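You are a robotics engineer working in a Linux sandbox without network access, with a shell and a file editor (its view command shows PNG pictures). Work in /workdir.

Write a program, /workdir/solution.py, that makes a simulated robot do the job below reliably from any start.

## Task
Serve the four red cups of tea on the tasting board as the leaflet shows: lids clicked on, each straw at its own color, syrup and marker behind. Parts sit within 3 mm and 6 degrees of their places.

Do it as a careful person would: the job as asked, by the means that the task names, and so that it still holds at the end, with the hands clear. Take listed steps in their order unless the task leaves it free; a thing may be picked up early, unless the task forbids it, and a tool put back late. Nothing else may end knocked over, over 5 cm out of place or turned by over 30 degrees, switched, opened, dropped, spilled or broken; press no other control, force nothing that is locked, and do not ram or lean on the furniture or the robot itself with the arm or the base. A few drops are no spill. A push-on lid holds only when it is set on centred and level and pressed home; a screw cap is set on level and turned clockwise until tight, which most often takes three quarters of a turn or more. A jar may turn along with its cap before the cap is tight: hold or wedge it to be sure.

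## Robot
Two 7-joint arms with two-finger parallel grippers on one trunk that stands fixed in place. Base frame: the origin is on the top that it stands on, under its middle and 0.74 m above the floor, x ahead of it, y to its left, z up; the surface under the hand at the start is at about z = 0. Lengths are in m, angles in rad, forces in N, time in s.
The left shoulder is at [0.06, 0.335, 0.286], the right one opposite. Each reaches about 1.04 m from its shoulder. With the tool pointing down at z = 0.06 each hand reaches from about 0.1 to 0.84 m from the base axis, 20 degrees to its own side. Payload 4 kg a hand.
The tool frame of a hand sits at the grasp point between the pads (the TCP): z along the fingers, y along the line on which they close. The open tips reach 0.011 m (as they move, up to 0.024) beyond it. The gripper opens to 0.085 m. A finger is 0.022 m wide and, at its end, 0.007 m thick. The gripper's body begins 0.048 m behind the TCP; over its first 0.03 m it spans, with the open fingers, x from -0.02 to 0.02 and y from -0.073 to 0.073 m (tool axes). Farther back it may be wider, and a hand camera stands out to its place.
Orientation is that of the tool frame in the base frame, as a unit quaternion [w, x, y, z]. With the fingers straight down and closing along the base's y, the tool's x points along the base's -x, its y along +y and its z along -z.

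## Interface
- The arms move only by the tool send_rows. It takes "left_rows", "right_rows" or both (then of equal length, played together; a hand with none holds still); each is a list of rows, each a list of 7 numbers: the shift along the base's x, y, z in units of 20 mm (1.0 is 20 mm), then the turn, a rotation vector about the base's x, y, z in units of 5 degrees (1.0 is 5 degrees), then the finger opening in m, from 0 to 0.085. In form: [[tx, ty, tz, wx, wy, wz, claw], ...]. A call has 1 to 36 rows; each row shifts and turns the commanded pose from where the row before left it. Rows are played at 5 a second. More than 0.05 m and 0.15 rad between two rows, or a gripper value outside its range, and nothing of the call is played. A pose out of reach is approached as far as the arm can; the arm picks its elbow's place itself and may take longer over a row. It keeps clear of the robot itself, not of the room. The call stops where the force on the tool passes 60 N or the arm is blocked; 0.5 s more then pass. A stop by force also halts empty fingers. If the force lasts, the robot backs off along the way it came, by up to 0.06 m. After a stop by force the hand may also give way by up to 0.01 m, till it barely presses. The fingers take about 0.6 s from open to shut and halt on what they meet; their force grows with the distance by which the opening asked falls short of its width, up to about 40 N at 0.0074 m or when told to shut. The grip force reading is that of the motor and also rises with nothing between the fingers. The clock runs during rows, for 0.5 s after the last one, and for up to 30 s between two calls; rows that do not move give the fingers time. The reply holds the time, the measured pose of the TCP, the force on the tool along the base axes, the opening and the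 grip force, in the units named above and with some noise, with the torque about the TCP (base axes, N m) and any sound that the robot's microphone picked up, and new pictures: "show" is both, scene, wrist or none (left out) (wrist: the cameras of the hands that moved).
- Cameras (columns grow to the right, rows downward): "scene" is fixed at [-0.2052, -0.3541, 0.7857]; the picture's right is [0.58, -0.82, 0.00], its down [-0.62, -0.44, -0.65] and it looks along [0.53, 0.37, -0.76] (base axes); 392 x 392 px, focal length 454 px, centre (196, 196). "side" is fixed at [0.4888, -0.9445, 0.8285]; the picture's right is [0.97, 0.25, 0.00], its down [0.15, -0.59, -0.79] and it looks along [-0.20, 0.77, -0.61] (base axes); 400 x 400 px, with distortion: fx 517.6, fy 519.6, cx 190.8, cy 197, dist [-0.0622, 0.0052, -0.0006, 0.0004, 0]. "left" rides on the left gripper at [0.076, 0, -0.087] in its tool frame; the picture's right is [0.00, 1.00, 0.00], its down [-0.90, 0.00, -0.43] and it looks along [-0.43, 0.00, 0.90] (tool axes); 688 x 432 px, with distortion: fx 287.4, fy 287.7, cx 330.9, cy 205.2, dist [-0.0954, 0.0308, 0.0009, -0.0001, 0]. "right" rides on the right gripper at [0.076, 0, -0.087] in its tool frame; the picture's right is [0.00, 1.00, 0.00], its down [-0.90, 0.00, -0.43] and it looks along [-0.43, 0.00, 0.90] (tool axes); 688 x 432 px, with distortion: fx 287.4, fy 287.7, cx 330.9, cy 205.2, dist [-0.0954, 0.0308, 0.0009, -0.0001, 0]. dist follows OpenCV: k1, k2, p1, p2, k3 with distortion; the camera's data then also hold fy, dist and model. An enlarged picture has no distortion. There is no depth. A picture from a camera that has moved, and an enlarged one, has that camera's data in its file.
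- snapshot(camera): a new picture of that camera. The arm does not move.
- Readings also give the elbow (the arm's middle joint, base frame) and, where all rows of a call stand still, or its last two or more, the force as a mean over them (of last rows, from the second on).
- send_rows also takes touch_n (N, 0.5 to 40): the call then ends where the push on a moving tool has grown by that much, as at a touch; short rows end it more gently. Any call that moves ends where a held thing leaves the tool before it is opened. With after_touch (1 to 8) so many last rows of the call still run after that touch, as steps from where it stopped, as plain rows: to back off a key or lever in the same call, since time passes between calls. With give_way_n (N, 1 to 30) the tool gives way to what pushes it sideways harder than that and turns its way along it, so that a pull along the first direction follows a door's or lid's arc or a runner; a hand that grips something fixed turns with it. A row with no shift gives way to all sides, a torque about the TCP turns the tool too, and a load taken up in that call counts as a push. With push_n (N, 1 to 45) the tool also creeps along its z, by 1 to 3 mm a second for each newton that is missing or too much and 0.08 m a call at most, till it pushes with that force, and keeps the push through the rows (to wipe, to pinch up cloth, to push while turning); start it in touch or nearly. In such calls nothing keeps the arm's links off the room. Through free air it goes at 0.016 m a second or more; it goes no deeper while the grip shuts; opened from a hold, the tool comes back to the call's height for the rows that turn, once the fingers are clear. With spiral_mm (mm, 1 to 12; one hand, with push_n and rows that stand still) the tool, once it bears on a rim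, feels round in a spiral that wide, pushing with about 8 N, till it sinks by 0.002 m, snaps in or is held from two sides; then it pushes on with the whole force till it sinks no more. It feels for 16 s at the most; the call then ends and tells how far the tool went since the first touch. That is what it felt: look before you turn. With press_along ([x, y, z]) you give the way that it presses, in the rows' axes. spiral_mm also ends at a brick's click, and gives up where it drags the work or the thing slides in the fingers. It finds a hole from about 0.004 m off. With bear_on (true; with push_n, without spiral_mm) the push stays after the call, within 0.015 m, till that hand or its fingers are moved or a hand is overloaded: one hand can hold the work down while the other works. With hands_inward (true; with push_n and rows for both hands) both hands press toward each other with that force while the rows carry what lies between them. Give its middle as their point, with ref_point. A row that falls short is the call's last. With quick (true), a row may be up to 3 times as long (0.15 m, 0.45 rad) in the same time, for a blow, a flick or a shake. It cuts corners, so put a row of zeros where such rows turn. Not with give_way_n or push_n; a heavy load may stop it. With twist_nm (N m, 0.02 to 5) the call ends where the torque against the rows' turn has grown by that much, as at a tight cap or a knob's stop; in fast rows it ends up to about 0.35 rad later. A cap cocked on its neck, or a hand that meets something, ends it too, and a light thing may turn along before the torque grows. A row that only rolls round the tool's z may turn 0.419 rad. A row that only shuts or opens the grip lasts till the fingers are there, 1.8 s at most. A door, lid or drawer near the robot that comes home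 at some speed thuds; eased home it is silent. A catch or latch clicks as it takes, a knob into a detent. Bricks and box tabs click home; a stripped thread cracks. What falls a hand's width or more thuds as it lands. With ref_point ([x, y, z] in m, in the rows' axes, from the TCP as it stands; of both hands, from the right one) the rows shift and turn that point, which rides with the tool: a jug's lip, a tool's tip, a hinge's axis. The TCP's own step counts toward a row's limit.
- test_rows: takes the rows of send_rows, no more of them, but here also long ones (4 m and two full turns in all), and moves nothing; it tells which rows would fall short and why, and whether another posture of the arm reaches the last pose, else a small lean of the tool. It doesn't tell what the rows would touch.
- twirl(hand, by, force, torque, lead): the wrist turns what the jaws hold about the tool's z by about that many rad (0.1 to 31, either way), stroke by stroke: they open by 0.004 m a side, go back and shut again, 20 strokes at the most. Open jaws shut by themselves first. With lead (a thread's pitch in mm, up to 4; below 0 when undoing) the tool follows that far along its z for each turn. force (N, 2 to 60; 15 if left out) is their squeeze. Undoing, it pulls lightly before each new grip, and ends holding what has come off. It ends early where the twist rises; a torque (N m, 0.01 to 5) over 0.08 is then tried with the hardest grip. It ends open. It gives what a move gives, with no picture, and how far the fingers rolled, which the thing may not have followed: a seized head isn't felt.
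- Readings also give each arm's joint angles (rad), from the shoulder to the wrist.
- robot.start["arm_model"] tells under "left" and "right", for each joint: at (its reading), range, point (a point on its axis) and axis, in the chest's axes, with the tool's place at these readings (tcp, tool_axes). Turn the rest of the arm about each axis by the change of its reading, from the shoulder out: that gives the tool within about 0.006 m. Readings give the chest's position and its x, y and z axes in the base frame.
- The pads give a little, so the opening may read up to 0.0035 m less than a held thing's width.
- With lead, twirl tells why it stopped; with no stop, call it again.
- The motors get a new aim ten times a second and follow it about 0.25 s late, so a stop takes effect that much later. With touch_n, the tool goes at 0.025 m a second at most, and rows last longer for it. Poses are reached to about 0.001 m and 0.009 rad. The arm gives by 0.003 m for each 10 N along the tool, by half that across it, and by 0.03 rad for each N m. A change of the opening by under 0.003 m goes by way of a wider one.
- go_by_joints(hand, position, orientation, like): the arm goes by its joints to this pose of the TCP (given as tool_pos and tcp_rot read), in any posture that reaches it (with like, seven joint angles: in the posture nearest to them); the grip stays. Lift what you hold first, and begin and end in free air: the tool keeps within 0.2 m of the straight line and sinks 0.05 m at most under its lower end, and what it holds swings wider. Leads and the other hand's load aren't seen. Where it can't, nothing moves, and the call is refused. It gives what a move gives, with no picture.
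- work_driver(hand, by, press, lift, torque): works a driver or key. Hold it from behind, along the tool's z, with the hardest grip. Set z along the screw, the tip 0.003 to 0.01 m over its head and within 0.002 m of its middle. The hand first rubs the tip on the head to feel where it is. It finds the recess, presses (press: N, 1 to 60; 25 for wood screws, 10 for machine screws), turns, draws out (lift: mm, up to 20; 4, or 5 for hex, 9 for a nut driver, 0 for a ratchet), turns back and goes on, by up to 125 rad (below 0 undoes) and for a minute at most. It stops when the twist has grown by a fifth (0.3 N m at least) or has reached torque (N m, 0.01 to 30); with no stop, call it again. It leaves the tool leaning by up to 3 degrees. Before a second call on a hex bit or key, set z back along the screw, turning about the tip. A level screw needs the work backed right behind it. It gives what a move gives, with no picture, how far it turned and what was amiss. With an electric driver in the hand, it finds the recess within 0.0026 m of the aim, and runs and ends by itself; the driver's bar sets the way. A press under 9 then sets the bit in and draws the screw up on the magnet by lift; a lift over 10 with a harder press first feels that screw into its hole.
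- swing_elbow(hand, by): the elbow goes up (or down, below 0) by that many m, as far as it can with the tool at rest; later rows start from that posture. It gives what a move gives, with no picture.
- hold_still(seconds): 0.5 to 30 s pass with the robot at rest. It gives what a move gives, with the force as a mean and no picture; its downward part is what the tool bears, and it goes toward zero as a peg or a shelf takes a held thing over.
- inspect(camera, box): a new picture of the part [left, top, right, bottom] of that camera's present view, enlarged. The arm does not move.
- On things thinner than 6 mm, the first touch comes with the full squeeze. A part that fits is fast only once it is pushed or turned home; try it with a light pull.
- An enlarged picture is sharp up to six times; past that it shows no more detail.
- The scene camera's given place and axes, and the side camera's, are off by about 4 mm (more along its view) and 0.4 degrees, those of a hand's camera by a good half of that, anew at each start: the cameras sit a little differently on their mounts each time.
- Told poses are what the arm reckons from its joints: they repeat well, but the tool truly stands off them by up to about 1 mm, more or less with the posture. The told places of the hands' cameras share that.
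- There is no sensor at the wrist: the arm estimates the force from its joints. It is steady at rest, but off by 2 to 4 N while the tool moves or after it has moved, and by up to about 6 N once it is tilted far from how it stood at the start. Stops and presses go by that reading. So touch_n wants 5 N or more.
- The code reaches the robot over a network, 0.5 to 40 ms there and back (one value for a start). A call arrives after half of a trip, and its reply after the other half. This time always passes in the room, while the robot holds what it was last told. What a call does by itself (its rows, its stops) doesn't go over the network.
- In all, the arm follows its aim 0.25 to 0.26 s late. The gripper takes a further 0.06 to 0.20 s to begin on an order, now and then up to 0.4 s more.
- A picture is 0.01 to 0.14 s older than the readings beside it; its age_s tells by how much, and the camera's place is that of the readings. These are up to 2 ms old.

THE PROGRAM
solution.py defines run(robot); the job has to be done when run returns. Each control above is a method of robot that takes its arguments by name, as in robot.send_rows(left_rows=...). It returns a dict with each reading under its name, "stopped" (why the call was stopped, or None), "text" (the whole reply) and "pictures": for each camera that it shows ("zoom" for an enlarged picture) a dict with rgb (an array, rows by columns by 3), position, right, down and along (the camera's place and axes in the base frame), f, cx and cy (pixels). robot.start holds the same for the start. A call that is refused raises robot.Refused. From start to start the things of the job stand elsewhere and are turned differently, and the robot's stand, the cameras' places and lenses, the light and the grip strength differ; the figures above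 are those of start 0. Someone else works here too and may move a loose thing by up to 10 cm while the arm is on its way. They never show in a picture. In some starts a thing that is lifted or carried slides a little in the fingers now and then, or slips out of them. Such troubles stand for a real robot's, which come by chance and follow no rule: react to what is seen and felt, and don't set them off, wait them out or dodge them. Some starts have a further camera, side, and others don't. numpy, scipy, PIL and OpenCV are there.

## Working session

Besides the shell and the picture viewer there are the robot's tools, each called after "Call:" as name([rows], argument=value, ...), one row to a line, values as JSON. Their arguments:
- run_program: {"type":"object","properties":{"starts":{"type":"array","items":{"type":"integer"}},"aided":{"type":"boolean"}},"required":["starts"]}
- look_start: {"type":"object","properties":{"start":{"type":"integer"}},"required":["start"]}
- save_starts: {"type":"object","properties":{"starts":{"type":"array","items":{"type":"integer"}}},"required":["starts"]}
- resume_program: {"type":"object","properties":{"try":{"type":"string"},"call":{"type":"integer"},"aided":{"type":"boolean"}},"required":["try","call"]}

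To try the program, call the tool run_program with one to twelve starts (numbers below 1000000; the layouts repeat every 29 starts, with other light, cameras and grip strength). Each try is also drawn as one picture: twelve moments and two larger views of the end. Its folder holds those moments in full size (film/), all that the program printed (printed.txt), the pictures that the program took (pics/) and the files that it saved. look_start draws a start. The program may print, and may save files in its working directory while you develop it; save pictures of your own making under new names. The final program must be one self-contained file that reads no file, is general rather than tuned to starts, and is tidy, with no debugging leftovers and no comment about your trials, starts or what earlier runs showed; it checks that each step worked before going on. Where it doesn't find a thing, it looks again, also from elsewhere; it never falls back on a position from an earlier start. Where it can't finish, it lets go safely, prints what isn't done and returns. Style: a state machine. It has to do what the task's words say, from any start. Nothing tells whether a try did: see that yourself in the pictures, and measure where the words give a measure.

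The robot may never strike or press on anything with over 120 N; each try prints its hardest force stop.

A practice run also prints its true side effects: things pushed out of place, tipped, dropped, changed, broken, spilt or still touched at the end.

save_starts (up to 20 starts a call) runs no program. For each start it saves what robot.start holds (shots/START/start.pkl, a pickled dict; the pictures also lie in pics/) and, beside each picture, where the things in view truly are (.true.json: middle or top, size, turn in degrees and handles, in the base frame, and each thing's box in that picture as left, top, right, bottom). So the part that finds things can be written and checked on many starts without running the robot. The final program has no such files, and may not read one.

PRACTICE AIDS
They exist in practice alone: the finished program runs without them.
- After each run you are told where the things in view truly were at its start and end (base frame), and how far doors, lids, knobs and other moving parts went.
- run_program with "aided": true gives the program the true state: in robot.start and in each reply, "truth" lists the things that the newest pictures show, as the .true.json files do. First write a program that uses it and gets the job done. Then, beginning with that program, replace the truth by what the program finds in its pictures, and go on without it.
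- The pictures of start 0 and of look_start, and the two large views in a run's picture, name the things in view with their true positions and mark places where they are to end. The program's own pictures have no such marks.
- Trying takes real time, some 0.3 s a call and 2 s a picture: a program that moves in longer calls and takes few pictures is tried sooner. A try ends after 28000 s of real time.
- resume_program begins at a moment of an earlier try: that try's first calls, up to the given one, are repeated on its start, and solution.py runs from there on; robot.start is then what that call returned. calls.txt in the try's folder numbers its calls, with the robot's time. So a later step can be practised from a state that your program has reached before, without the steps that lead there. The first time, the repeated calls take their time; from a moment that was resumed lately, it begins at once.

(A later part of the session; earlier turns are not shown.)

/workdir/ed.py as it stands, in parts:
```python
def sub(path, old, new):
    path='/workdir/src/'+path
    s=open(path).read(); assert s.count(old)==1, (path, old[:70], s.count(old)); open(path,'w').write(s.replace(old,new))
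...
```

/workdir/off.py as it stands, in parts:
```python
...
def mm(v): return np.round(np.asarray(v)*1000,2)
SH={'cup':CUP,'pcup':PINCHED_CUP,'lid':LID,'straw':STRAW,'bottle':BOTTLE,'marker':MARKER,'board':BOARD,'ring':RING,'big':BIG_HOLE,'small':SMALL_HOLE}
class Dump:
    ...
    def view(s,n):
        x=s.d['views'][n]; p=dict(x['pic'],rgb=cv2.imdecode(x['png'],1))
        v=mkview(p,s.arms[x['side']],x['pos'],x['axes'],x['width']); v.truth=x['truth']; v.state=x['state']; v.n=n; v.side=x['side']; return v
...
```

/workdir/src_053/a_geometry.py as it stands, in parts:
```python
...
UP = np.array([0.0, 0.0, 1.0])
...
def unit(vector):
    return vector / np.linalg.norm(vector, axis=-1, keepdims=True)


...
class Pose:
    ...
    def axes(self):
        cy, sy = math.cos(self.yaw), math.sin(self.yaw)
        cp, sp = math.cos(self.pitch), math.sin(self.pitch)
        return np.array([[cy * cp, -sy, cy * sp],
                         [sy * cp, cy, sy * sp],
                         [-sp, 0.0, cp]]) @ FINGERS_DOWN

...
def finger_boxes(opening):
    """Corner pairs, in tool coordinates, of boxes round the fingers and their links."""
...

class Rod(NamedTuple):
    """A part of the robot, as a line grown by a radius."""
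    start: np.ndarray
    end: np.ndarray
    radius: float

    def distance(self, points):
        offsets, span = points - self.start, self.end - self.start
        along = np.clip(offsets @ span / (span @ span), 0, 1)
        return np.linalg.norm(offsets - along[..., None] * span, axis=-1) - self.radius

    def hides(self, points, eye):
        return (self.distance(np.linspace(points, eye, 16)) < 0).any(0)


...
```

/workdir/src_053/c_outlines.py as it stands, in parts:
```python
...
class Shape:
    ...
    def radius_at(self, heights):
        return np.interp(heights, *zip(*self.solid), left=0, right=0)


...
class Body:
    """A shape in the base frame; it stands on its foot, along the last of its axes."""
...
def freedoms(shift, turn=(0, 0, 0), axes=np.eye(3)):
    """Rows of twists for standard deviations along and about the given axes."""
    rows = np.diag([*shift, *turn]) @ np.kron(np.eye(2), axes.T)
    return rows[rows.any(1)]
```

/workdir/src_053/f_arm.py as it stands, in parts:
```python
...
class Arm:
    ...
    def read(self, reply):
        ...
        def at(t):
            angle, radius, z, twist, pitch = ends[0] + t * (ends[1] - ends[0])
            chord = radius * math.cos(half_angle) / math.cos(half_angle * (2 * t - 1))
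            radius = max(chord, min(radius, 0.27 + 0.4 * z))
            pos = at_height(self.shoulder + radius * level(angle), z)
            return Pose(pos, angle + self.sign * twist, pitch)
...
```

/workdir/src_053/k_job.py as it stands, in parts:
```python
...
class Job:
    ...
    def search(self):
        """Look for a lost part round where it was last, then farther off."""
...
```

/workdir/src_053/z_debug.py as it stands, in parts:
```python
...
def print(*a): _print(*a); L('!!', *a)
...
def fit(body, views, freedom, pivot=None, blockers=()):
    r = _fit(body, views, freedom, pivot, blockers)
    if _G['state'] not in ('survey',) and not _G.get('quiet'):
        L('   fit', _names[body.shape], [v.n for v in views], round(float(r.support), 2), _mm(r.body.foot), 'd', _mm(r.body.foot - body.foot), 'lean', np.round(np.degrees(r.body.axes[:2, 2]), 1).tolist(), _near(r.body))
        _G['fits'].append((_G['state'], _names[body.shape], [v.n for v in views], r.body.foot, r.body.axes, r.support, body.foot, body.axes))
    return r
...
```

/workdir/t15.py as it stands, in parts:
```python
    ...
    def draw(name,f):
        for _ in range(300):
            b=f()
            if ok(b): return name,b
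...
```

```bash
cd /workdir && cat src/h_planner.py src/f_arm.py
```

```text
# ---------------------------------------------------------------------------------------------
# Choosing hands, poses and routes
# ---------------------------------------------------------------------------------------------

YAWS = np.arange(24) * math.tau / 24
LOOK_AHEAD = 0.055
MEETING_POINT = np.array([0.36, 0.0, 0.39])
SHUT = Grip(0.0, 0.0, 0.0, (0.0,), ())


def slant(hold):
    """The pitch of the hand at which a held part stands upright."""
    return math.atan2(hold.axes[0, 2], -hold.axes[2, 2])


def lies_across(hold):
    """Whether a part is held so that it can't be seated without a new grip."""
    return abs(slant(hold)) > 1.1


def gripped_height(hold):
    """How far up its axis a held part passes the fingertips."""
    return ((0, 0, 0.02) - hold.foot) @ hold.axes[:, 2]


def lean_toward(body, yaw):
    return math.atan2(body.axes[:, 2] @ level(yaw), body.axes[2, 2])


def gripping_yaws(body):
    """The yaws at which the fingers close square to the body's axis."""
    return bearing(body.axes[:, 2]) + YAWS[::12] if math.sin(body.lean) > 0.25 else YAWS


def pose_holding(hold, foot, yaw):
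    """The pose in which a held part stands upright with its foot at this point."""
    pose = Pose(np.zeros(3), yaw, slant(hold))
    return pose.moved(foot - pose.carry(hold.foot))


def pose_gripping(hold, body, yaw):
    """The pose, at about this yaw, in which the hand has the body in this hold."""
    yaw = max(gripping_yaws(body), key=lambda other: math.cos(other - yaw))
    pose = Pose(np.zeros(3), yaw, math.remainder(slant(hold) + lean_toward(body, yaw), math.tau))
    height = gripped_height(hold)
    return pose.moved(body.at(height) - pose.carry(hold.at(height)))


def frame_gripping(hold, body):
    """The one frame in which the hand has the body exactly in this hold."""
    axes = body.axes @ hold.axes.T
    return Frame(body.foot - axes @ hold.foot, axes)


def clearance(points, obstacles):
    middle = points.mean(0)
    reach = np.linalg.norm(points - middle, axis=1).max() + 0.03
    return min([0.03] + [obstacle.distance(points).min() for obstacle in obstacles
                         if obstacle.could_touch(middle, reach)])


def crowding(gap):
    """The cost of passing something by this gap."""
    return math.inf if gap < 0.0015 else (max(0.02 - gap, 0) / 0.008) ** 2


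def way_into_the_open(body, heading, obstacles):
    """The shift at this heading that gives a lying body most room, or None if none helps."""
    axis = np.linspace(body.foot, body.at(body.shape.height), 9)
    shifts = np.outer(np.arange(0, 0.23, 0.02), level(heading))
    gaps = np.array([[obstacle.distance(axis + shift) for obstacle in obstacles
                      if obstacle.top > axis[:, 2].min()] for shift in shifts])
    least = np.minimum(gaps[0].min(1), body.shape.radius + 0.005) - 0.001
    open_so_far = np.cumprod((gaps.min(2) > least).all(1))
    room = np.minimum(gaps.min(1), 0.03).mean(1) - 0.03 * np.linalg.norm(shifts, axis=1)
    gain = (room - room[0]) * open_so_far
    return shifts[gain.argmax()] if gain.max() > 0.002 else None


class Plan(NamedTuple):
    cost: float
    arm: Arm
    part: Part
    seat: Seat
    hold: Body
    grip: Grip
    yaw: float

    @property
    def hands_over(self):
        return lies_across(self.hold)

    def pick_pose(self):
        """Where the hand grips the part as it was last seen, just clear of the table."""
        pose = pose_gripping(self.hold, self.part.body, self.yaw)
        return pose.moved(max(0.0005 - pose.carry(self.grip.points)[:, 2].min(), 0) * UP)


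class Nudge(NamedTuple):
    """The shut fingers go behind a lying part in this pose and push it along by the shift."""
    cost: float
    arm: Arm
    part: Part
    pose: Pose
    shift: np.ndarray


class Planner:
    """Keeps the hands off the things on the table, the trunk and each other."""

    def __init__(self, scene, arms):
        self.scene, self.arms = scene, arms

    def other(self, arm):
        return self.arms[1 - self.arms.index(arm)]

    def robot_gap(self, arm, pose, hand, other_pose):
        """The gap of a hand and its forearm to the trunk, both arms' stands and the other arm."""
        other = self.other(arm)
        elbow, wrist, _ = arm.posture(pose)
        other_elbow, other_wrist, _ = other.posture(other_pose)
        links = np.concatenate([np.linspace(elbow, wrist, 7), np.linspace(wrist, hand.mean(0), 4)])
        rods = [*TRUNK, *(Rod(at_height(a.shoulder, 0.0), a.shoulder, 0.053) for a in self.arms),
                Rod(other.shoulder, other_elbow, 0.07), Rod(other_elbow, other_wrist, 0.07),
                Rod(other_wrist, other_pose.pos, 0.1)]
        return min(min(rod.distance(hand).min(), rod.distance(links).min() - LINK_RADIUS)
                   for rod in rods)

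    def site_cost(self, arm, pose, grip, obstacles, ahead=0.0):
        """The cost of working in this pose, and of looking from above it."""
        above = pose.moved(0.09 * UP + ahead * level(pose.yaw))
        cost = arm.posture(pose)[2] + 0.5 * arm.posture(above)[2]
        if cost < math.inf:
            hand = pose.carry(grip.points)
            floor = hand[:, 2].min() + 0.002
            cost += crowding(clearance(hand, [o for o in (*obstacles, TABLE) if o.top > floor]))
        if cost < math.inf:
            gap = min(self.robot_gap(arm, p, p.carry(grip.points[::3]), self.other(arm).rest)
                      for p in (pose, above))
            cost += crowding(gap - 0.003)
        return cost

    def pick_cost(self, arm, part, pose, grip, obstacles):
        """The same for taking a part; a pose like one that has failed costs more."""
        return self.site_cost(arm, pose, grip, obstacles) + sum(
            6 * math.exp(math.cos(pose.yaw - failed.yaw) - 1 - apart(pose.pos, failed.pos) / 0.02)
            for failed in part.failed_picks)

    def pick_yaws(self, arm, part, hold, grip):
        """Costs and yaws for taking a part, the best first."""
        obstacles, ranked = self.scene.obstacles(part), []
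        others = [p.body for p in self.scene.parts
                  if p is not part and apart(p.body.foot, part.body.foot) < 0.1]
        axis = np.linspace(part.body.at(0.03), part.body.at(part.kind.shape.height), 6)
        for yaw in gripping_yaws(part.body):
            pose = pose_gripping(hold, part.body, yaw)
            hidden = sum(body.hides(axis, pose.carry(CAMERA_AT)).mean() for body in others)
            ranked.append((self.pick_cost(arm, part, pose, grip, obstacles) + 2 * hidden, yaw))
        return sorted(ranked)

    def place_yaws(self, arm, seat, part, hold, grip):
        """Costs and yaws for seating a held part, the best first."""
        if slant(hold) < -0.3:
            return [(math.inf, 0.0)]
        stack = [part, *(s.part for s in (seat.below, seat.below and seat.below.below) if s)]
        obstacles = self.scene.obstacles(*stack)
        foot = self.scene.target(seat).foot + seat.kind.home * UP
        return sorted((self.site_cost(arm, pose_holding(hold, foot, yaw), grip, obstacles,
                                      LOOK_AHEAD), yaw) for yaw in YAWS)

    def direct_plans(self, seats, parts, grip):
        """Ways to take a part by its top; one that can't be seated so is set down on the way."""
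        kind = seats[0].kind
        for arm, pitch in itertools.product(self.arms, grip.pitches):
            hold = kind.hold(grip, pitch)
            places = [min(self.place_yaws(arm, seat, parts[0], hold, grip)[0][0],
                          30 if kind.stands_alone else 60) for seat in seats]
            for part in parts:
                pick, yaw = self.pick_yaws(arm, part, hold, grip)[0]
                for seat, place in zip(seats, places):
                    yield Plan(pick + place + 2.5 * abs(pitch), arm, part, seat, hold, grip, yaw)

    def rescue_plans(self, seats, part, grip):
        """Ways to take a part as it lies, in order to pass it to the other hand."""
        kind, obstacles = part.kind, self.scene.obstacles(part)
        for arm, yaw, pitch, height, depth in itertools.product(
                self.arms, gripping_yaws(part.body), grip.pitches, grip.heights, grip.depths):
            hold = kind.hold(grip, pitch - lean_toward(part.body, yaw), height, depth)
            if lies_across(hold):
                pose = pose_gripping(hold, part.body, yaw)
                cost = (self.pick_cost(arm, part, pose, grip, obstacles) + 6 + 4 * abs(pitch)
                        + 20 * abs(height - kind.shape.height / 2) - 300 * depth)
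                yield from (Plan(cost, arm, part, seat, hold, grip, yaw) for seat in seats)

    def plans(self, seats, parts):
        """All ways to bring the parts to the seats; tight or rare grips only where others fail."""
        kind, plans = parts[0].kind, []
        for grip, tight in itertools.product(kind.grips, (False, True)):
            plans += self.direct_plans(seats, parts, grip.tight if tight else grip)
            for part in filter(lambda part: part.fallen and kind.lying_grip, parts):
                lying = kind.lying_grip
                plans += self.rescue_plans(seats, part, lying.tight if tight else lying)
            plans = [plan for plan in plans
                     if plan.cost < math.inf and plan.part.label == plan.seat.label]
            parts = [part for part in parts if all(plan.part is not part for plan in plans)]
            if not parts:
                break
        return plans

    def next_plan(self, seats, parts, active):
        """The cheapest move out of the cheapest way to fill the seats; stray parts go first."""
        costed = [plan._replace(cost=plan.cost + 0.4 * (plan.arm is not active)
                                + 2 * plan.part.setbacks[plan.arm] + 4 * plan.arm.glare
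                                + apart(plan.part.body.foot, self.scene.target(plan.seat).foot))
                  for plan in self.plans(seats, parts)]
        options = {(plan.part, plan.seat): plan
                   for plan in sorted(costed, key=lambda plan: -plan.cost)}
        ways = [[options[pair] for pair in zip(some_parts, some_seats) if pair in options]
                for some_parts in itertools.permutations(parts, min(len(parts), len(seats)))
                for some_seats in itertools.combinations(seats, len(some_parts))]
        way = min(ways, key=lambda plans: sum(plan.cost - 1000 for plan in plans))
        return min(way, key=lambda plan: (not plan.part.astray, plan.cost), default=None)

    def nudges(self, part, heading):
        """Ways to push a lying part at this heading; beside a wall, the fingers' edge will do."""
        body, obstacles = part.body, self.scene.obstacles(part)
        shift = way_into_the_open(body, heading, obstacles)
        if shift is None:
            return
        rear = min(body.foot, body.at(body.shape.height), key=lambda end: end @ shift)
        floor = max(body.surface()[:, 2].min(), 0.0)
        behind = at_height(rear - 0.017 * level(heading), floor + 0.001 + tip_reach(SHUT.opening))
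        for arm, yaw, aside in itertools.product(self.arms, heading + YAWS[6::12],
                                                 np.linspace(-0.012, 0.012, 13)):
            pose = Pose(behind + aside * level(yaw), yaw, 0.0)
            cost = max(self.site_cost(arm, pose.moved(share * shift), SHUT, obstacles)
                       for share in (0.0, 0.33, 0.67, 1.0))
            if cost < math.inf:
                yield Nudge(cost + 1000 * abs(aside) + part.setbacks[arm], arm, part, pose, shift)

    def next_nudge(self, parts):
        """The best way to get one of the long parts that lie out of grasp into the open."""
        for part, veer in itertools.product(parts, (0.0, 0.03, 0.06, 0.1, 0.15, 0.22, 0.3)):
            if part.may_roll:
                headings = {bearing(part.body.axes[:, 2]) + side * veer + back
                            for side in (-1, 1) for back in (0.0, math.pi)}
                nudges = [nudge for heading in headings for nudge in self.nudges(part, heading)]
                if nudges:
                    return min(nudges, key=lambda nudge: nudge.cost)
        return None

    @staticmethod
    def offers(arm, hold):
        """Poses in which a hand holds out a part with its top toward the other hand."""
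        angle = slant(hold)
        for share, swing in itertools.product((0.5, 0.4, 0.6), (0.0, 0.3, -0.3)):
            yield Pose(MEETING_POINT, arm.sign * (math.copysign(math.pi / 2, angle) + swing),
                       share * angle)

    def taking_holds(self, plan, offered):
        """Holds in which the other hand can take the offered part and seat it, the best first.

        With the two hands crosswise, the taker's camera sees best how the part has slid; at a
        steep pitch the part's own top would hide its foot.
        """
        giver, taker, kind = plan.arm, self.other(plan.arm), plan.part.kind
        hand = spatial.cKDTree(giver.pos + hand_points(plan.grip.width) @ giver.axes.T)
        ranked = []
        for pitch in SEATING_PITCHES:
            upright = kind.hold(kind.grip, pitch)
            place = min(self.place_yaws(taker, plan.seat, plan.part, upright, kind.grip)[0][0], 30)
            for spin in YAWS[::6]:
                hold = replace(upright, axes=upright.axes @ turned(spin * UP))
                frame = frame_gripping(hold, offered)
                gap = hand.query(frame.pos + kind.grip.points @ frame.axes.T)[0].min()
                parallel = abs(frame.axes[:, 1] @ giver.axes[:, 1])
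                ranked.append((place + 2.5 * pitch + 5 * (pitch > 0.3) + crowding(gap)
                               + 8 * parallel - 0.3 * frame.axes[0, 0], hold))
        return [hold for cost, hold in sorted(ranked, key=lambda pair: pair[0]) if cost < math.inf]

    def way_out(self, part, held):
        """The least level shift that takes a held part from under the rims of the others."""
        rims = [other.block for other in self.scene.parts if other is not part and not other.fallen]
        shifts = (distance * level(yaw) for distance in np.arange(0, 0.03, 0.003) for yaw in YAWS)
        points = held.surface()
        return next((shift for shift in shifts if clearance(points + shift, rims) > 0.002), 0 * UP)

    def free_spots(self, plan, hold):
        """Poses that put the held part on the open table where it is easy to take up again."""
        obstacles = self.scene.obstacles(plan.part)
        cells = PLAN[::15, ::15].reshape(-1, 3).astype(float)
        bases = [Block(point, 0.3, 0.14) for point in (0 * UP, *(a.shoulder for a in self.arms))]
        room = np.min([obstacle.distance(cells + 0.01 * UP) for obstacle in obstacles + bases], 0)
        off = np.linalg.norm(cells - self.scene.board.foot, axis=1)
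        usable = (room > 0.044) & (cells[:, 0] > 0.1) & (off < 0.33)
        for cell in cells[usable][np.argsort((off - 5 * np.minimum(room, 0.08))[usable])]:
            poses = [Pose(cell + 0.025 * UP, yaw, 0.0) if lies_across(hold)
                     else pose_holding(hold, cell, yaw) for yaw in YAWS[::2]]
            costs = [self.site_cost(plan.arm, pose, plan.grip, obstacles) for pose in poses]
            if min(costs) < 2:
                yield poses[np.argmin(costs)]

    def route(self, arm, goal, points, obstacles):
        """Legs that go up, across and down, no higher than the points of the tool need."""
        start, other_pose = arm.pose, self.other(arm).pose
        for z in np.arange(min(start.pos[2], goal.pos[2]), 0.47, 0.025):
            ends = start.lifted_to(min(z + 0.1, max(z, goal.pos[2]))), goal.lifted_to(z)
            sweep = arm.sweep(*ends)
            poses = arm.steps(sweep, 0.8)[1:-1]
            in_reach = [arm.posture(pose)[2] < math.inf for pose in poses]
            if in_reach == sorted(in_reach) and all(
                    clearance(pose.carry(points), obstacles) > 0.017
                    and self.robot_gap(arm, pose, pose.carry(points[::3]), other_pose) > 0.003
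                    for pose in poses):
                legs = [arm.line(start, ends[0]), sweep, arm.line(ends[1], goal)]
                if arm.would_pass(legs):
                    return legs
        return None

    def vantages(self, arm, point, height, yaw):
        """Poses from which the camera sees the point from about this height and yaw, best first."""
        ranked = []
        offsets = [np.zeros(3)] + [distance * level(angle) for distance in (0.06, 0.13, 0.21, 0.3)
                                   for angle in YAWS[::3]]
        swings, pitches = (0.0, 0.3, -0.3, 0.6, -0.6, 1.0, -1.0), (0.0, 0.15, 0.3)
        for swing, pitch in itertools.product(swings, pitches):
            turn = Pose(np.zeros(3), yaw + swing, pitch)
            sight = turn.axes @ (-0.3, 0.0, 0.954)
            for offset in offsets:
                eye = at_height(point + offset, height)
                pose = turn.moved(eye - turn.carry(CAMERA_AT))
                cost = (abs(swing) + 0.5 * pitch + 3 * np.linalg.norm(offset)
                        + 8 * np.sum((unit(point - eye) - sight) ** 2))
                ranked.append((cost + 3 * arm.posture(pose)[2], pose))
        other_pose, hand = self.other(arm).pose, hand_points(FULLY_OPEN)[::3]
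        obstacles = self.scene.obstacles()
        return (pose for cost, pose in sorted(ranked, key=lambda pair: pair[0])
                if cost < math.inf and clearance(pose.carry(hand), obstacles) > 0.025
                and self.robot_gap(arm, pose, pose.carry(hand), other_pose) > 0.03)


# ---------------------------------------------------------------------------------------------
# Moving an arm
# ---------------------------------------------------------------------------------------------

class Setback(Exception):
    """A step did not go as planned; the state machine decides how to go on."""


class Arm:
    """One arm with its readings, its moves and its camera."""

    def __init__(self, robot, side):
        self.robot, self.side = robot, side
        self.sign = 1 if side == "left" else -1
        start = robot.start
        self.shoulder = np.add(start["chest position"], start["arm_model"][side]["point"][1])
        self.rest = self.plain_pose(at_height(self.shoulder + 0.39 * level(0.76 * self.sign), 0.36))
        self.heard_click = False
        self.read(start)
        self.opening = FULLY_OPEN
        self.mount = Lens.of(start["pictures"][side]).carried(-self.pos @ self.axes, self.axes.T)
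        self.camera_fix, self.colour_gains, self.glare = np.zeros(6), None, 0.0

    def read(self, reply):
        w, x, y, z = reply[f"{self.side}_tcp_rot"]
        self.pos = np.array(reply[f"{self.side}_tool_pos"])
        self.axes = Rotation.from_quat([x, y, z, w]).as_matrix()
        self.force = np.array(reply[f"{self.side}_contact_force"])
        self.width = reply[f"{self.side}_width"]
        self.joints = reply[f"{self.side}_joint angles"]
        self.stopped, self.report = reply["stopped"], reply["text"]
        self.heard_click |= "snap" in self.report

    @property
    def pose(self):
        return Pose.nearest(self.pos, self.axes)

    @property
    def askew(self):
        """Whether the hand is turned on its side, so that only the joints can lead it home."""
        return self.axes[2, 2] > -0.65 or abs(self.axes[2, 1]) > 0.05 or abs(self.joints[4]) > 2.0

    @property
    def wound_up(self):
        """Whether two shoulder joints have turned against each other, as an upright arm allows."""
        return abs(self.joints[2]) > 1.3

    def plain_pose(self, point, twist=0.8):
        """Fingers down at this point, with the camera looking outward by the twist."""
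        return Pose(point, bearing(point - self.shoulder) + twist * self.sign, 0.0)

    def posture(self, pose):
        """Elbow and wrist for this pose with the elbow up, and the strain (inf: out of reach)."""
        pointing = pose.axes[:, 2]
        wrist = pose.pos - WRIST_TO_TCP * pointing
        span = np.linalg.norm(wrist - self.shoulder)
        out = (wrist - self.shoulder) / span
        along = min((UPPER_ARM ** 2 - FOREARM ** 2 + span ** 2) / (2 * span), UPPER_ARM)
        elbow = (self.shoulder + along * out
                 + math.sqrt(UPPER_ARM ** 2 - along ** 2) * unit(UP - out[2] * out))
        hinge = np.cross(unit(wrist - elbow), pointing)
        bend = math.atan2(np.linalg.norm(hinge), unit(wrist - elbow) @ pointing)
        roll = -self.sign * math.atan2(*(hinge @ pose.axes[:, :2])) % math.tau
        if not (0.258 < span < 0.715 and apart(wrist, self.shoulder) > 0.17 and 0.3 < bend < 1.85
                and 0.25 < roll < math.tau - 0.5 and abs(bearing(out)) < 2.3
                and out[0] * hinge[1] > out[1] * hinge[0]):
            return elbow, wrist, math.inf
        forward = (elbow - self.shoulder) @ level(bearing(out))
        strain = (max(0.29 - span, span - 0.66, 0) / 0.04 + max(0.5 - bend, 0) / 0.2
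                  + max(0.45 - roll, 0) / 0.3 + max(roll - 3.6, 0) / 3
                  + max(0.08 - forward, 0) / 0.2)
        return elbow, wrist, strain

    def twist(self, pose, near):
        """The yaw against the bearing from the shoulder, counted from the wrist's end stop."""
        twist = self.sign * (pose.yaw - bearing(pose.pos - self.shoulder))
        return near + math.remainder(twist - near, math.tau)

    def sweep(self, start, goal):
        """A function of 0..1 that goes round the shoulder and never across the wrist's stop."""
        ends = np.array([[bearing(p.pos - self.shoulder), apart(p.pos, self.shoulder), p.pos[2],
                          self.twist(p, near), p.pitch]
                         for p, near in ((start, math.pi - self.joints[6]), (goal, math.pi))])
        half_angle = min(abs(ends[1, 0] - ends[0, 0]) / 2, 1.0)

        def at(t):
            angle, radius, z, twist, pitch = ends[0] + t * (ends[1] - ends[0])
            chord = radius * math.cos(half_angle) / math.cos(half_angle * (2 * t - 1))
            radius = max(chord, min(radius, 0.27 + 0.4 * z))
            pos = at_height(self.shoulder + radius * level(angle), z)
            return Pose(pos, angle + self.sign * twist, pitch)
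        return at

    @staticmethod
    def line(start, goal):
        """A function of 0..1 that shifts straight and turns the short way."""
        swing = math.remainder(goal.yaw - start.yaw, math.tau)
        return lambda t: Pose(start.pos + t * (goal.pos - start.pos), start.yaw + t * swing,
                              start.pitch + t * (goal.pitch - start.pitch))

    @staticmethod
    def steps(leg, pace):
        """Poses along a leg, easing in and out; pace 1 is close to the longest rows allowed."""
        probes = [leg(t) for t in np.linspace(0, 1, 21)]
        longest = 20 * max(max(np.linalg.norm(b.pos - a.pos) / 0.044,
                               np.linalg.norm(turn_between(a.axes, b.axes)) / 0.13)
                           for a, b in zip(probes, probes[1:]))
        if longest < 0.002:
            return []
        count = math.ceil(longest / pace) + 1
        speeds = np.minimum(np.minimum(np.arange(1, count + 1), np.arange(count, 0, -1)), 2)
        return [leg(t) for t in np.cumsum(speeds) / speeds.sum()]

    def twists_through(self, poses):
        places = [(self.pos, self.axes), *((pose.pos, pose.axes) for pose in poses)]
        return [np.r_[b[0] - a[0], turn_between(a[1], b[1])] for a, b in zip(places, places[1:])]

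    def rows(self, twists):
        units = np.repeat([0.02, math.radians(5)], 3)
        return {f"{self.side}_rows": [[*(twist / units).tolist(), float(self.opening)]
                                      for twist in twists]}

    def send(self, twists, **options):
        """Play rows.  False if the robot stopped early or fell short."""
        self.read(self.robot.send_rows(**self.rows(twists), **options))
        return not self.stopped and "out of reach" not in self.report

    def send_freely(self, twists):
        if not self.send(twists):
            raise Setback(f"the {self.side} arm stopped: {self.stopped or 'out of reach'}")

    def go(self, legs, pace=1.0):
        """Move through free air along the legs and come to rest."""
        poses = [pose for leg in legs for pose in self.steps(leg, pace)] + [legs[-1](1.0)]
        twists = self.twists_through(poses)
        for batch in np.array_split(twists, math.ceil(len(twists) / 36)):
            self.send_freely(batch)
        if np.linalg.norm(self.force) > 20:
            self.shift(0.04 * unit(self.force))
            raise Setback(f"the {self.side} arm brushed against something")

    def go_by_joints(self, goal, like):
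        """False if the robot knows no way there; then nothing has moved."""
        x, y, z, w = Rotation.from_matrix(goal.axes).as_quat().tolist()
        try:
            self.read(self.robot.go_by_joints(hand=self.side, position=goal.pos.tolist(),
                                              orientation=[w, x, y, z], like=like))
        except self.robot.Refused:
            return False
        if self.stopped:
            raise Setback(f"the {self.side} arm stopped: {self.stopped}")
        return True

    def unwind(self, point):
        """Go by the joints, from high above the table, into the plainest posture at this point."""
        swing = -self.sign * bearing(point - self.shoulder)
        for height in self.rest.pos[2] + np.arange(0.0, 0.2, 0.05):
            if height > self.pos[2] + 0.01:
                self.send(self.straight((height - self.pos[2]) * UP, 0.03))
            for twist in (0.8, 2.4, 4.0, 5.2):
                if self.go_by_joints(self.plain_pose(point, twist),
                                     like=[swing, 0.3, 0.0, 1.4, 0.0, 1.4, math.pi - twist]):
                    return
        raise Setback(f"the {self.side} arm can't unwind")

    def would_pass(self, legs):
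        """Ask the robot whether its own body and joints let it through."""
        poses = []
        for leg in legs:
            steps = self.steps(leg, 1.0)
            poses += steps[::-max(math.ceil(len(steps) * len(legs) / 36), 2)][::-1]
        try:
            return not poses or "fall short" not in self.robot.test_rows(
                **self.rows(self.twists_through(poses)))["text"]
        except self.robot.Refused:
            return False

    @staticmethod
    def straight(vector, step, turn=np.zeros(3)):
        count = math.ceil(max(np.linalg.norm(vector) / step, np.linalg.norm(turn) / 0.05))
        count = min(max(count, 1), 35)
        return [np.r_[vector, turn] / count] * count + [np.zeros(6)]

    def shift(self, vector, step=0.015):
        self.send_freely(self.straight(vector, step))

    def feel(self, vector, step=0.005, force=6):
        """Shift till something is touched.  True if it was."""
        if self.send(self.straight(vector, step), touch_n=force):
            return False
        if "as much as was asked" not in self.report:
            raise Setback(f"the {self.side} arm stopped: {self.stopped or 'out of reach'}")
        return True

    def feel_for_hole(self):
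        """Slide what is held round on the rim that it has met, till it sinks."""
        self.send([np.zeros(6)] * 3, push_n=8, spiral_mm=3)

    def ease_off(self):
        """Take the spring out of a downward push."""
        if self.force[2] > 3:
            self.shift((self.force[2] - 2) / ARM_STIFFNESS * UP)

    def press_till_click(self):
        """Press down a little harder each time.  True once a lid has clicked and bears the push."""
        for _ in range(13):
            if self.force[2] > (12 if self.heard_click else 26):
                return self.heard_click
            self.send(self.straight(-0.001 * UP, 0.001))
        return False

    def settle(self, goal, point=np.zeros(3), tolerance=0.0004):
        """Close in on the goal at a point of the tool; the joints stick, so small steps are cut."""
        for attempt in range(5):
            turn = turn_between(self.axes, goal.axes)
            error = goal.pos - self.pos + (goal.axes - self.axes) @ point
            if np.linalg.norm(turn) > 0.006 and attempt < 2:
                self.send_freely(self.straight(goal.pos - self.pos, 0.015, turn))
            elif np.linalg.norm(error * (1, 1, 0.4)) > tolerance:
                self.shift(error * (0.6 if np.linalg.norm(error) < 0.002 else 1.0))
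            else:
                break

    def grip(self, opening):
        self.opening = opening
        self.send([np.zeros(6)])

    def look(self, body=None, margin=0.008):
        """A picture from the hand camera; with a body, enlarged round it."""
        if body is None:
            picture = self.robot.snapshot(camera=self.side)["pictures"][self.side]
        else:
            lens = self.mount.carried(self.pos, self.axes).corrected(self.camera_fix)
            points = body.carry(body.outline(lens.origin)[:, 0])
            pads = margin * np.concatenate([lens.axes.T[:2], -lens.axes.T[:2]])
            box = lens.box_round((points[:, None] + pads).reshape(-1, 3))
            picture = self.robot.inspect(camera=self.side, box=box)["pictures"]["zoom"]
        view = View(picture, self)
        if self.colour_gains is None:
            self.colour_gains, self.glare = view.grey_gains(), view.washed_out.mean()
        return view
```

```bash
cd /workdir && cat > e2.py <<'EOF'
from ed import *
sub('src/a_geometry.py', '''class Rod(NamedTuple):''', '''class Fingers(NamedTuple):
    """The fingers of a hand, as something that blocks a view."""
    pos: np.ndarray
    axes: np.ndarray
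    opening: float

    def hides(self, points, eye):
        rays = (points - eye) @ self.axes
        crossings = (finger_boxes(self.opening) - (eye - self.pos) @ self.axes) / rays[:, None, None]
        return (crossings.min(2).max(-1) < np.minimum(crossings.max(2).min(-1), 1)).any(1)


class Rod(NamedTuple):''')
EOF
cat ed.py; python3 e2.py; ./build.sh src/z_debug.py; grep -n "tool_pos\|tool_axes\|\.opening" src/[b-g]_*.py
cat > t35.py <<'EOF'
from scn import *
import re,sys,glob
from sheet import sheet
ims=[]
for run in sys.argv[1:]:
    log=open(f'runs/{run}/log.txt').read().split('\n')
    if not any(' TAKE' in l for l in log): continue
    D=Dump(run)
    for i,l in enumerate(log):
        if not l.endswith(' TAKE'): continue
        blk=[]
        for m in log[i+1:]:
            if re.match(r'\s*[\d.]+ [A-Z!]',m): break
            blk.append(m)
        fits=[int(re.search(r'\[(\d+)\]',m).group(1)) for m in blk if ' fit ' in m]
        if not fits: continue
        side=D.d['views'][fits[0]]['side'][0]
        g=[m for m in blk if re.search(r'#\d+ [lr] \d+r',m) and re.search(r'#\d+ ([lr]) ',m).group(1)!=side]
        if len(g)<2: continue
        P=[np.array(eval(re.search(r'r (\[[^\]]*\])',m).group(1)))/1000 for m in g[:2]]
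        z=unit(P[0]-P[1]); y=unit(np.cross(UP,z)); ax=np.stack([np.cross(y,z),y,z],1)
        body=None
        for n,(shift,turn) in zip(fits,((0.003,0.07),(0.001,0.01))):
            f=[f for f in D.fits if n in f[2]][0]; v=D.view(n); sh=SH[f[1]]
            if body is None:
                body=Body(sh,f[6],f[7]); h=(P[0]+0.02*z-body.foot)@body.axes[:,2]; pivot=body.at(h); b0=body
                w=2*float(sh.radius_at(h)); 
            fr=freedoms((shift,0.0002,shift),(0.003,turn,0.003),ax)
            r=fit(body,[v],fr,pivot,[Fingers(P[0],ax,w)])
            ang=lambda a: round(math.degrees(np.cross(b0.axes[:,2],a[:,2])@y),1)
            print(run,f[1],n,'old',round(f[5],2),ang(f[4]),mm(Body(sh,f[3],f[4]).at(sh.height)-b0.at(sh.height)).round(1),'new',round(r.support,2),ang(r.body.axes),mm(r.body.at(sh.height)-b0.at(sh.height)).round(1))
            body=r.body
            ims.append(draw(v,[body],[Fingers(P[0],ax,w)],mask=False))
if ims:
    ims=ims[:12]
    while len(ims)%4: ims.append(ims[0]*0)
    im=np.vstack([np.hstack([cv2.resize(i,(480,301),interpolation=cv2.INTER_AREA) for i in ims[k:k+4]]) for k in range(0,len(ims),4)])
    cv2.imwrite('a.png',im[...,::-1])
EOF
python3 t35.py 053_start117 $(cd runs; ls -d 053_start1[01][0-6] 053_start10[6-9] 052_* 051_* | sort -u)
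```

```text
def sub(path, old, new):
    path='/workdir/src/'+path
    s=open(path).read(); assert s.count(old)==1, (path, old[:70], s.count(old)); open(path,'w').write(s.replace(old,new))
def between(path, a, b, new):
    path='/workdir/src/'+path
    s=open(path).read(); assert s.count(a)==1, (path,a,s.count(a)); i=s.index(a); j=s.index(b,i+len(a)) if b else len(s)
    open(path,'w').write(s[:i]+new+s[j:])
src/b_pictures.py:72:        self.tool_pos, self.tool_axes, self.opening = arm.pos, arm.axes, arm.width
src/b_pictures.py:84:        rays = self.lens.rays(grid) @ self.tool_axes
src/b_pictures.py:85:        eye = (self.lens.origin - self.tool_pos) @ self.tool_axes
src/b_pictures.py:86:        crossings = (finger_boxes(self.opening) - eye) / rays[:, None, None, :]
src/f_arm.py:20:        self.opening = FULLY_OPEN
src/f_arm.py:26:        self.pos = np.array(reply[f"{self.side}_tool_pos"])
src/f_arm.py:120:        return {f"{self.side}_rows": [[*(twist / units).tolist(), float(self.opening)]
src/f_arm.py:225:        self.opening = openingTraceback (most recent call last):
  File "/workdir/e2.py", line 2, in <module>
    sub('src/a_geometry.py', '''class Rod(NamedTuple):''', '''class Fingers(NamedTuple):
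    ~~~^^^^^^^^^^^^^^^^^^^^^^^^^^^^^^^^^^^^^^^^^^^^^^^^^^^^^^^^^^^^^^^^^^^^^^^^^^^^^^^^^
        """The fingers of a hand, as something that blocks a view."""
        ^^^^^^^^^^^^^^^^^^^^^^^^^^^^^^^^^^^^^^^^^^^^^^^^^^^^^^^^^^^^^
    ...<9 lines>...
    
    
    class Rod(NamedTuple):''')
    ^^^^^^^^^^^^^^^^^^^^^^^^^^
  File "/workdir/ed.py", line 3, in sub
    s=open(path).read(); assert s.count(old)==1, (path, old[:70], s.count(old)); open(path,'w').write(s.replace(old,new))
      ~~~~^^^^^^
FileNotFoundError: [Errno 2] No such file or directory: '/workdir/src/src/a_geometry.py'
Traceback (most recent call last):
  File "/workdir/t35.py", line 29, in <module>
    r=fit(body,[v],fr,pivot,[Fingers(P[0],ax,w)])
                             ^^^^^^^
NameError: name 'Fingers' is not defined
```

```bash
cd /workdir && sed -i "s#'src/a_geometry.py'#'a_geometry.py'#" e2.py && python3 e2.py && ./build.sh src/z_debug.py && python3 t35.py 053_start117 $(cd runs; ls -d 053_start1[01][0-6] 053_start10[6-9] 052_* 051_* | sort -u)
```

```text
053_start117 marker 99 old 0.39 -3.8 [ 0.  -1.5 -0.7] new 0.82 1.4 [ 0.2 -1.9 -0.9]
053_start117 marker 100 old 0.39 -4.6 [ 0.  -1.5 -0.1] new 0.84 1.3 [ 0.4 -2.3 -0.5]
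053_start117 marker 111 old 0.46 -2.5 [ 0.1 -1.5 -1.8] new 0.91 0.6 [ 0.2 -1.9 -2. ]
053_start117 marker 112 old 0.44 -2.8 [ 0.1 -1.5 -0.8] new 0.86 0.5 [ 0.2 -2.  -1.3]
051_start88 marker 99 old 0.38 -4.8 [ 0.  -0.5 -0.5] new 0.9 0.4 [ 0.1 -0.9 -0.8]
051_start88 marker 100 old 0.35 -4.9 [ 0.  -0.6 -0.4] new 0.82 0.4 [ 0.2 -1.2 -0.7]
052_start103 straw 91 old 0.72 -2.1 [-0.  -5.4  2.6] new 0.83 -2.1 [-0.  -5.4  2.6]
052_start103 straw 92 old 0.67 -2.0 [-0.1 -5.3  2.8] new 0.83 -1.9 [-0.1 -5.2  2.8]
052_start104 straw 158 old 0.7 1.5 [ 0.3 -3.3 -2.6] new 0.86 1.5 [ 0.3 -3.4 -2.6]
052_start104 straw 159 old 0.7 1.5 [ 0.2 -2.1 -1.7] new 0.74 1.4 [ 0.2 -2.5 -1.9]
052_start96 lid 57 old 0.62 0.4 [-0.8  0.6  0.5] new 0.62 0.4 [-0.8  0.6  0.5]
052_start96 lid 58 old 0.66 0.1 [-1.2 -0.6  0.4] new 0.66 0.1 [-1.2 -0.6  0.4]
052_start99 bottle 111 old 0.74 -0.4 [ 0.1  0.1 -0.5] new 0.82 -0.4 [ 0.1  0.1 -0.5]
052_start99 bottle 112 old 0.74 -0.3 [-0.   0.4 -0.3] new 0.84 -0.3 [-0.   0.5 -0.3]
052_start99 marker 129 old 0.45 -4.9 [0.  1.7 0.5] new 0.85 -0.5 [-0.   2.   0.1]
052_start99 marker 130 old 0.38 -5.7 [0.  1.2 0.6] new 0.91 -0.3 [0.1 1.7 0.1]
053_start107 straw 87 old 0.74 0.7 [-0.2 -0.5  1.5] new 0.84 0.7 [-0.2 -0.5  1.6]
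053_start107 straw 88 old 0.75 0.8 [-0.3  0.1  1.1] new 0.88 0.7 [-0.2  0.1  1.1]
```

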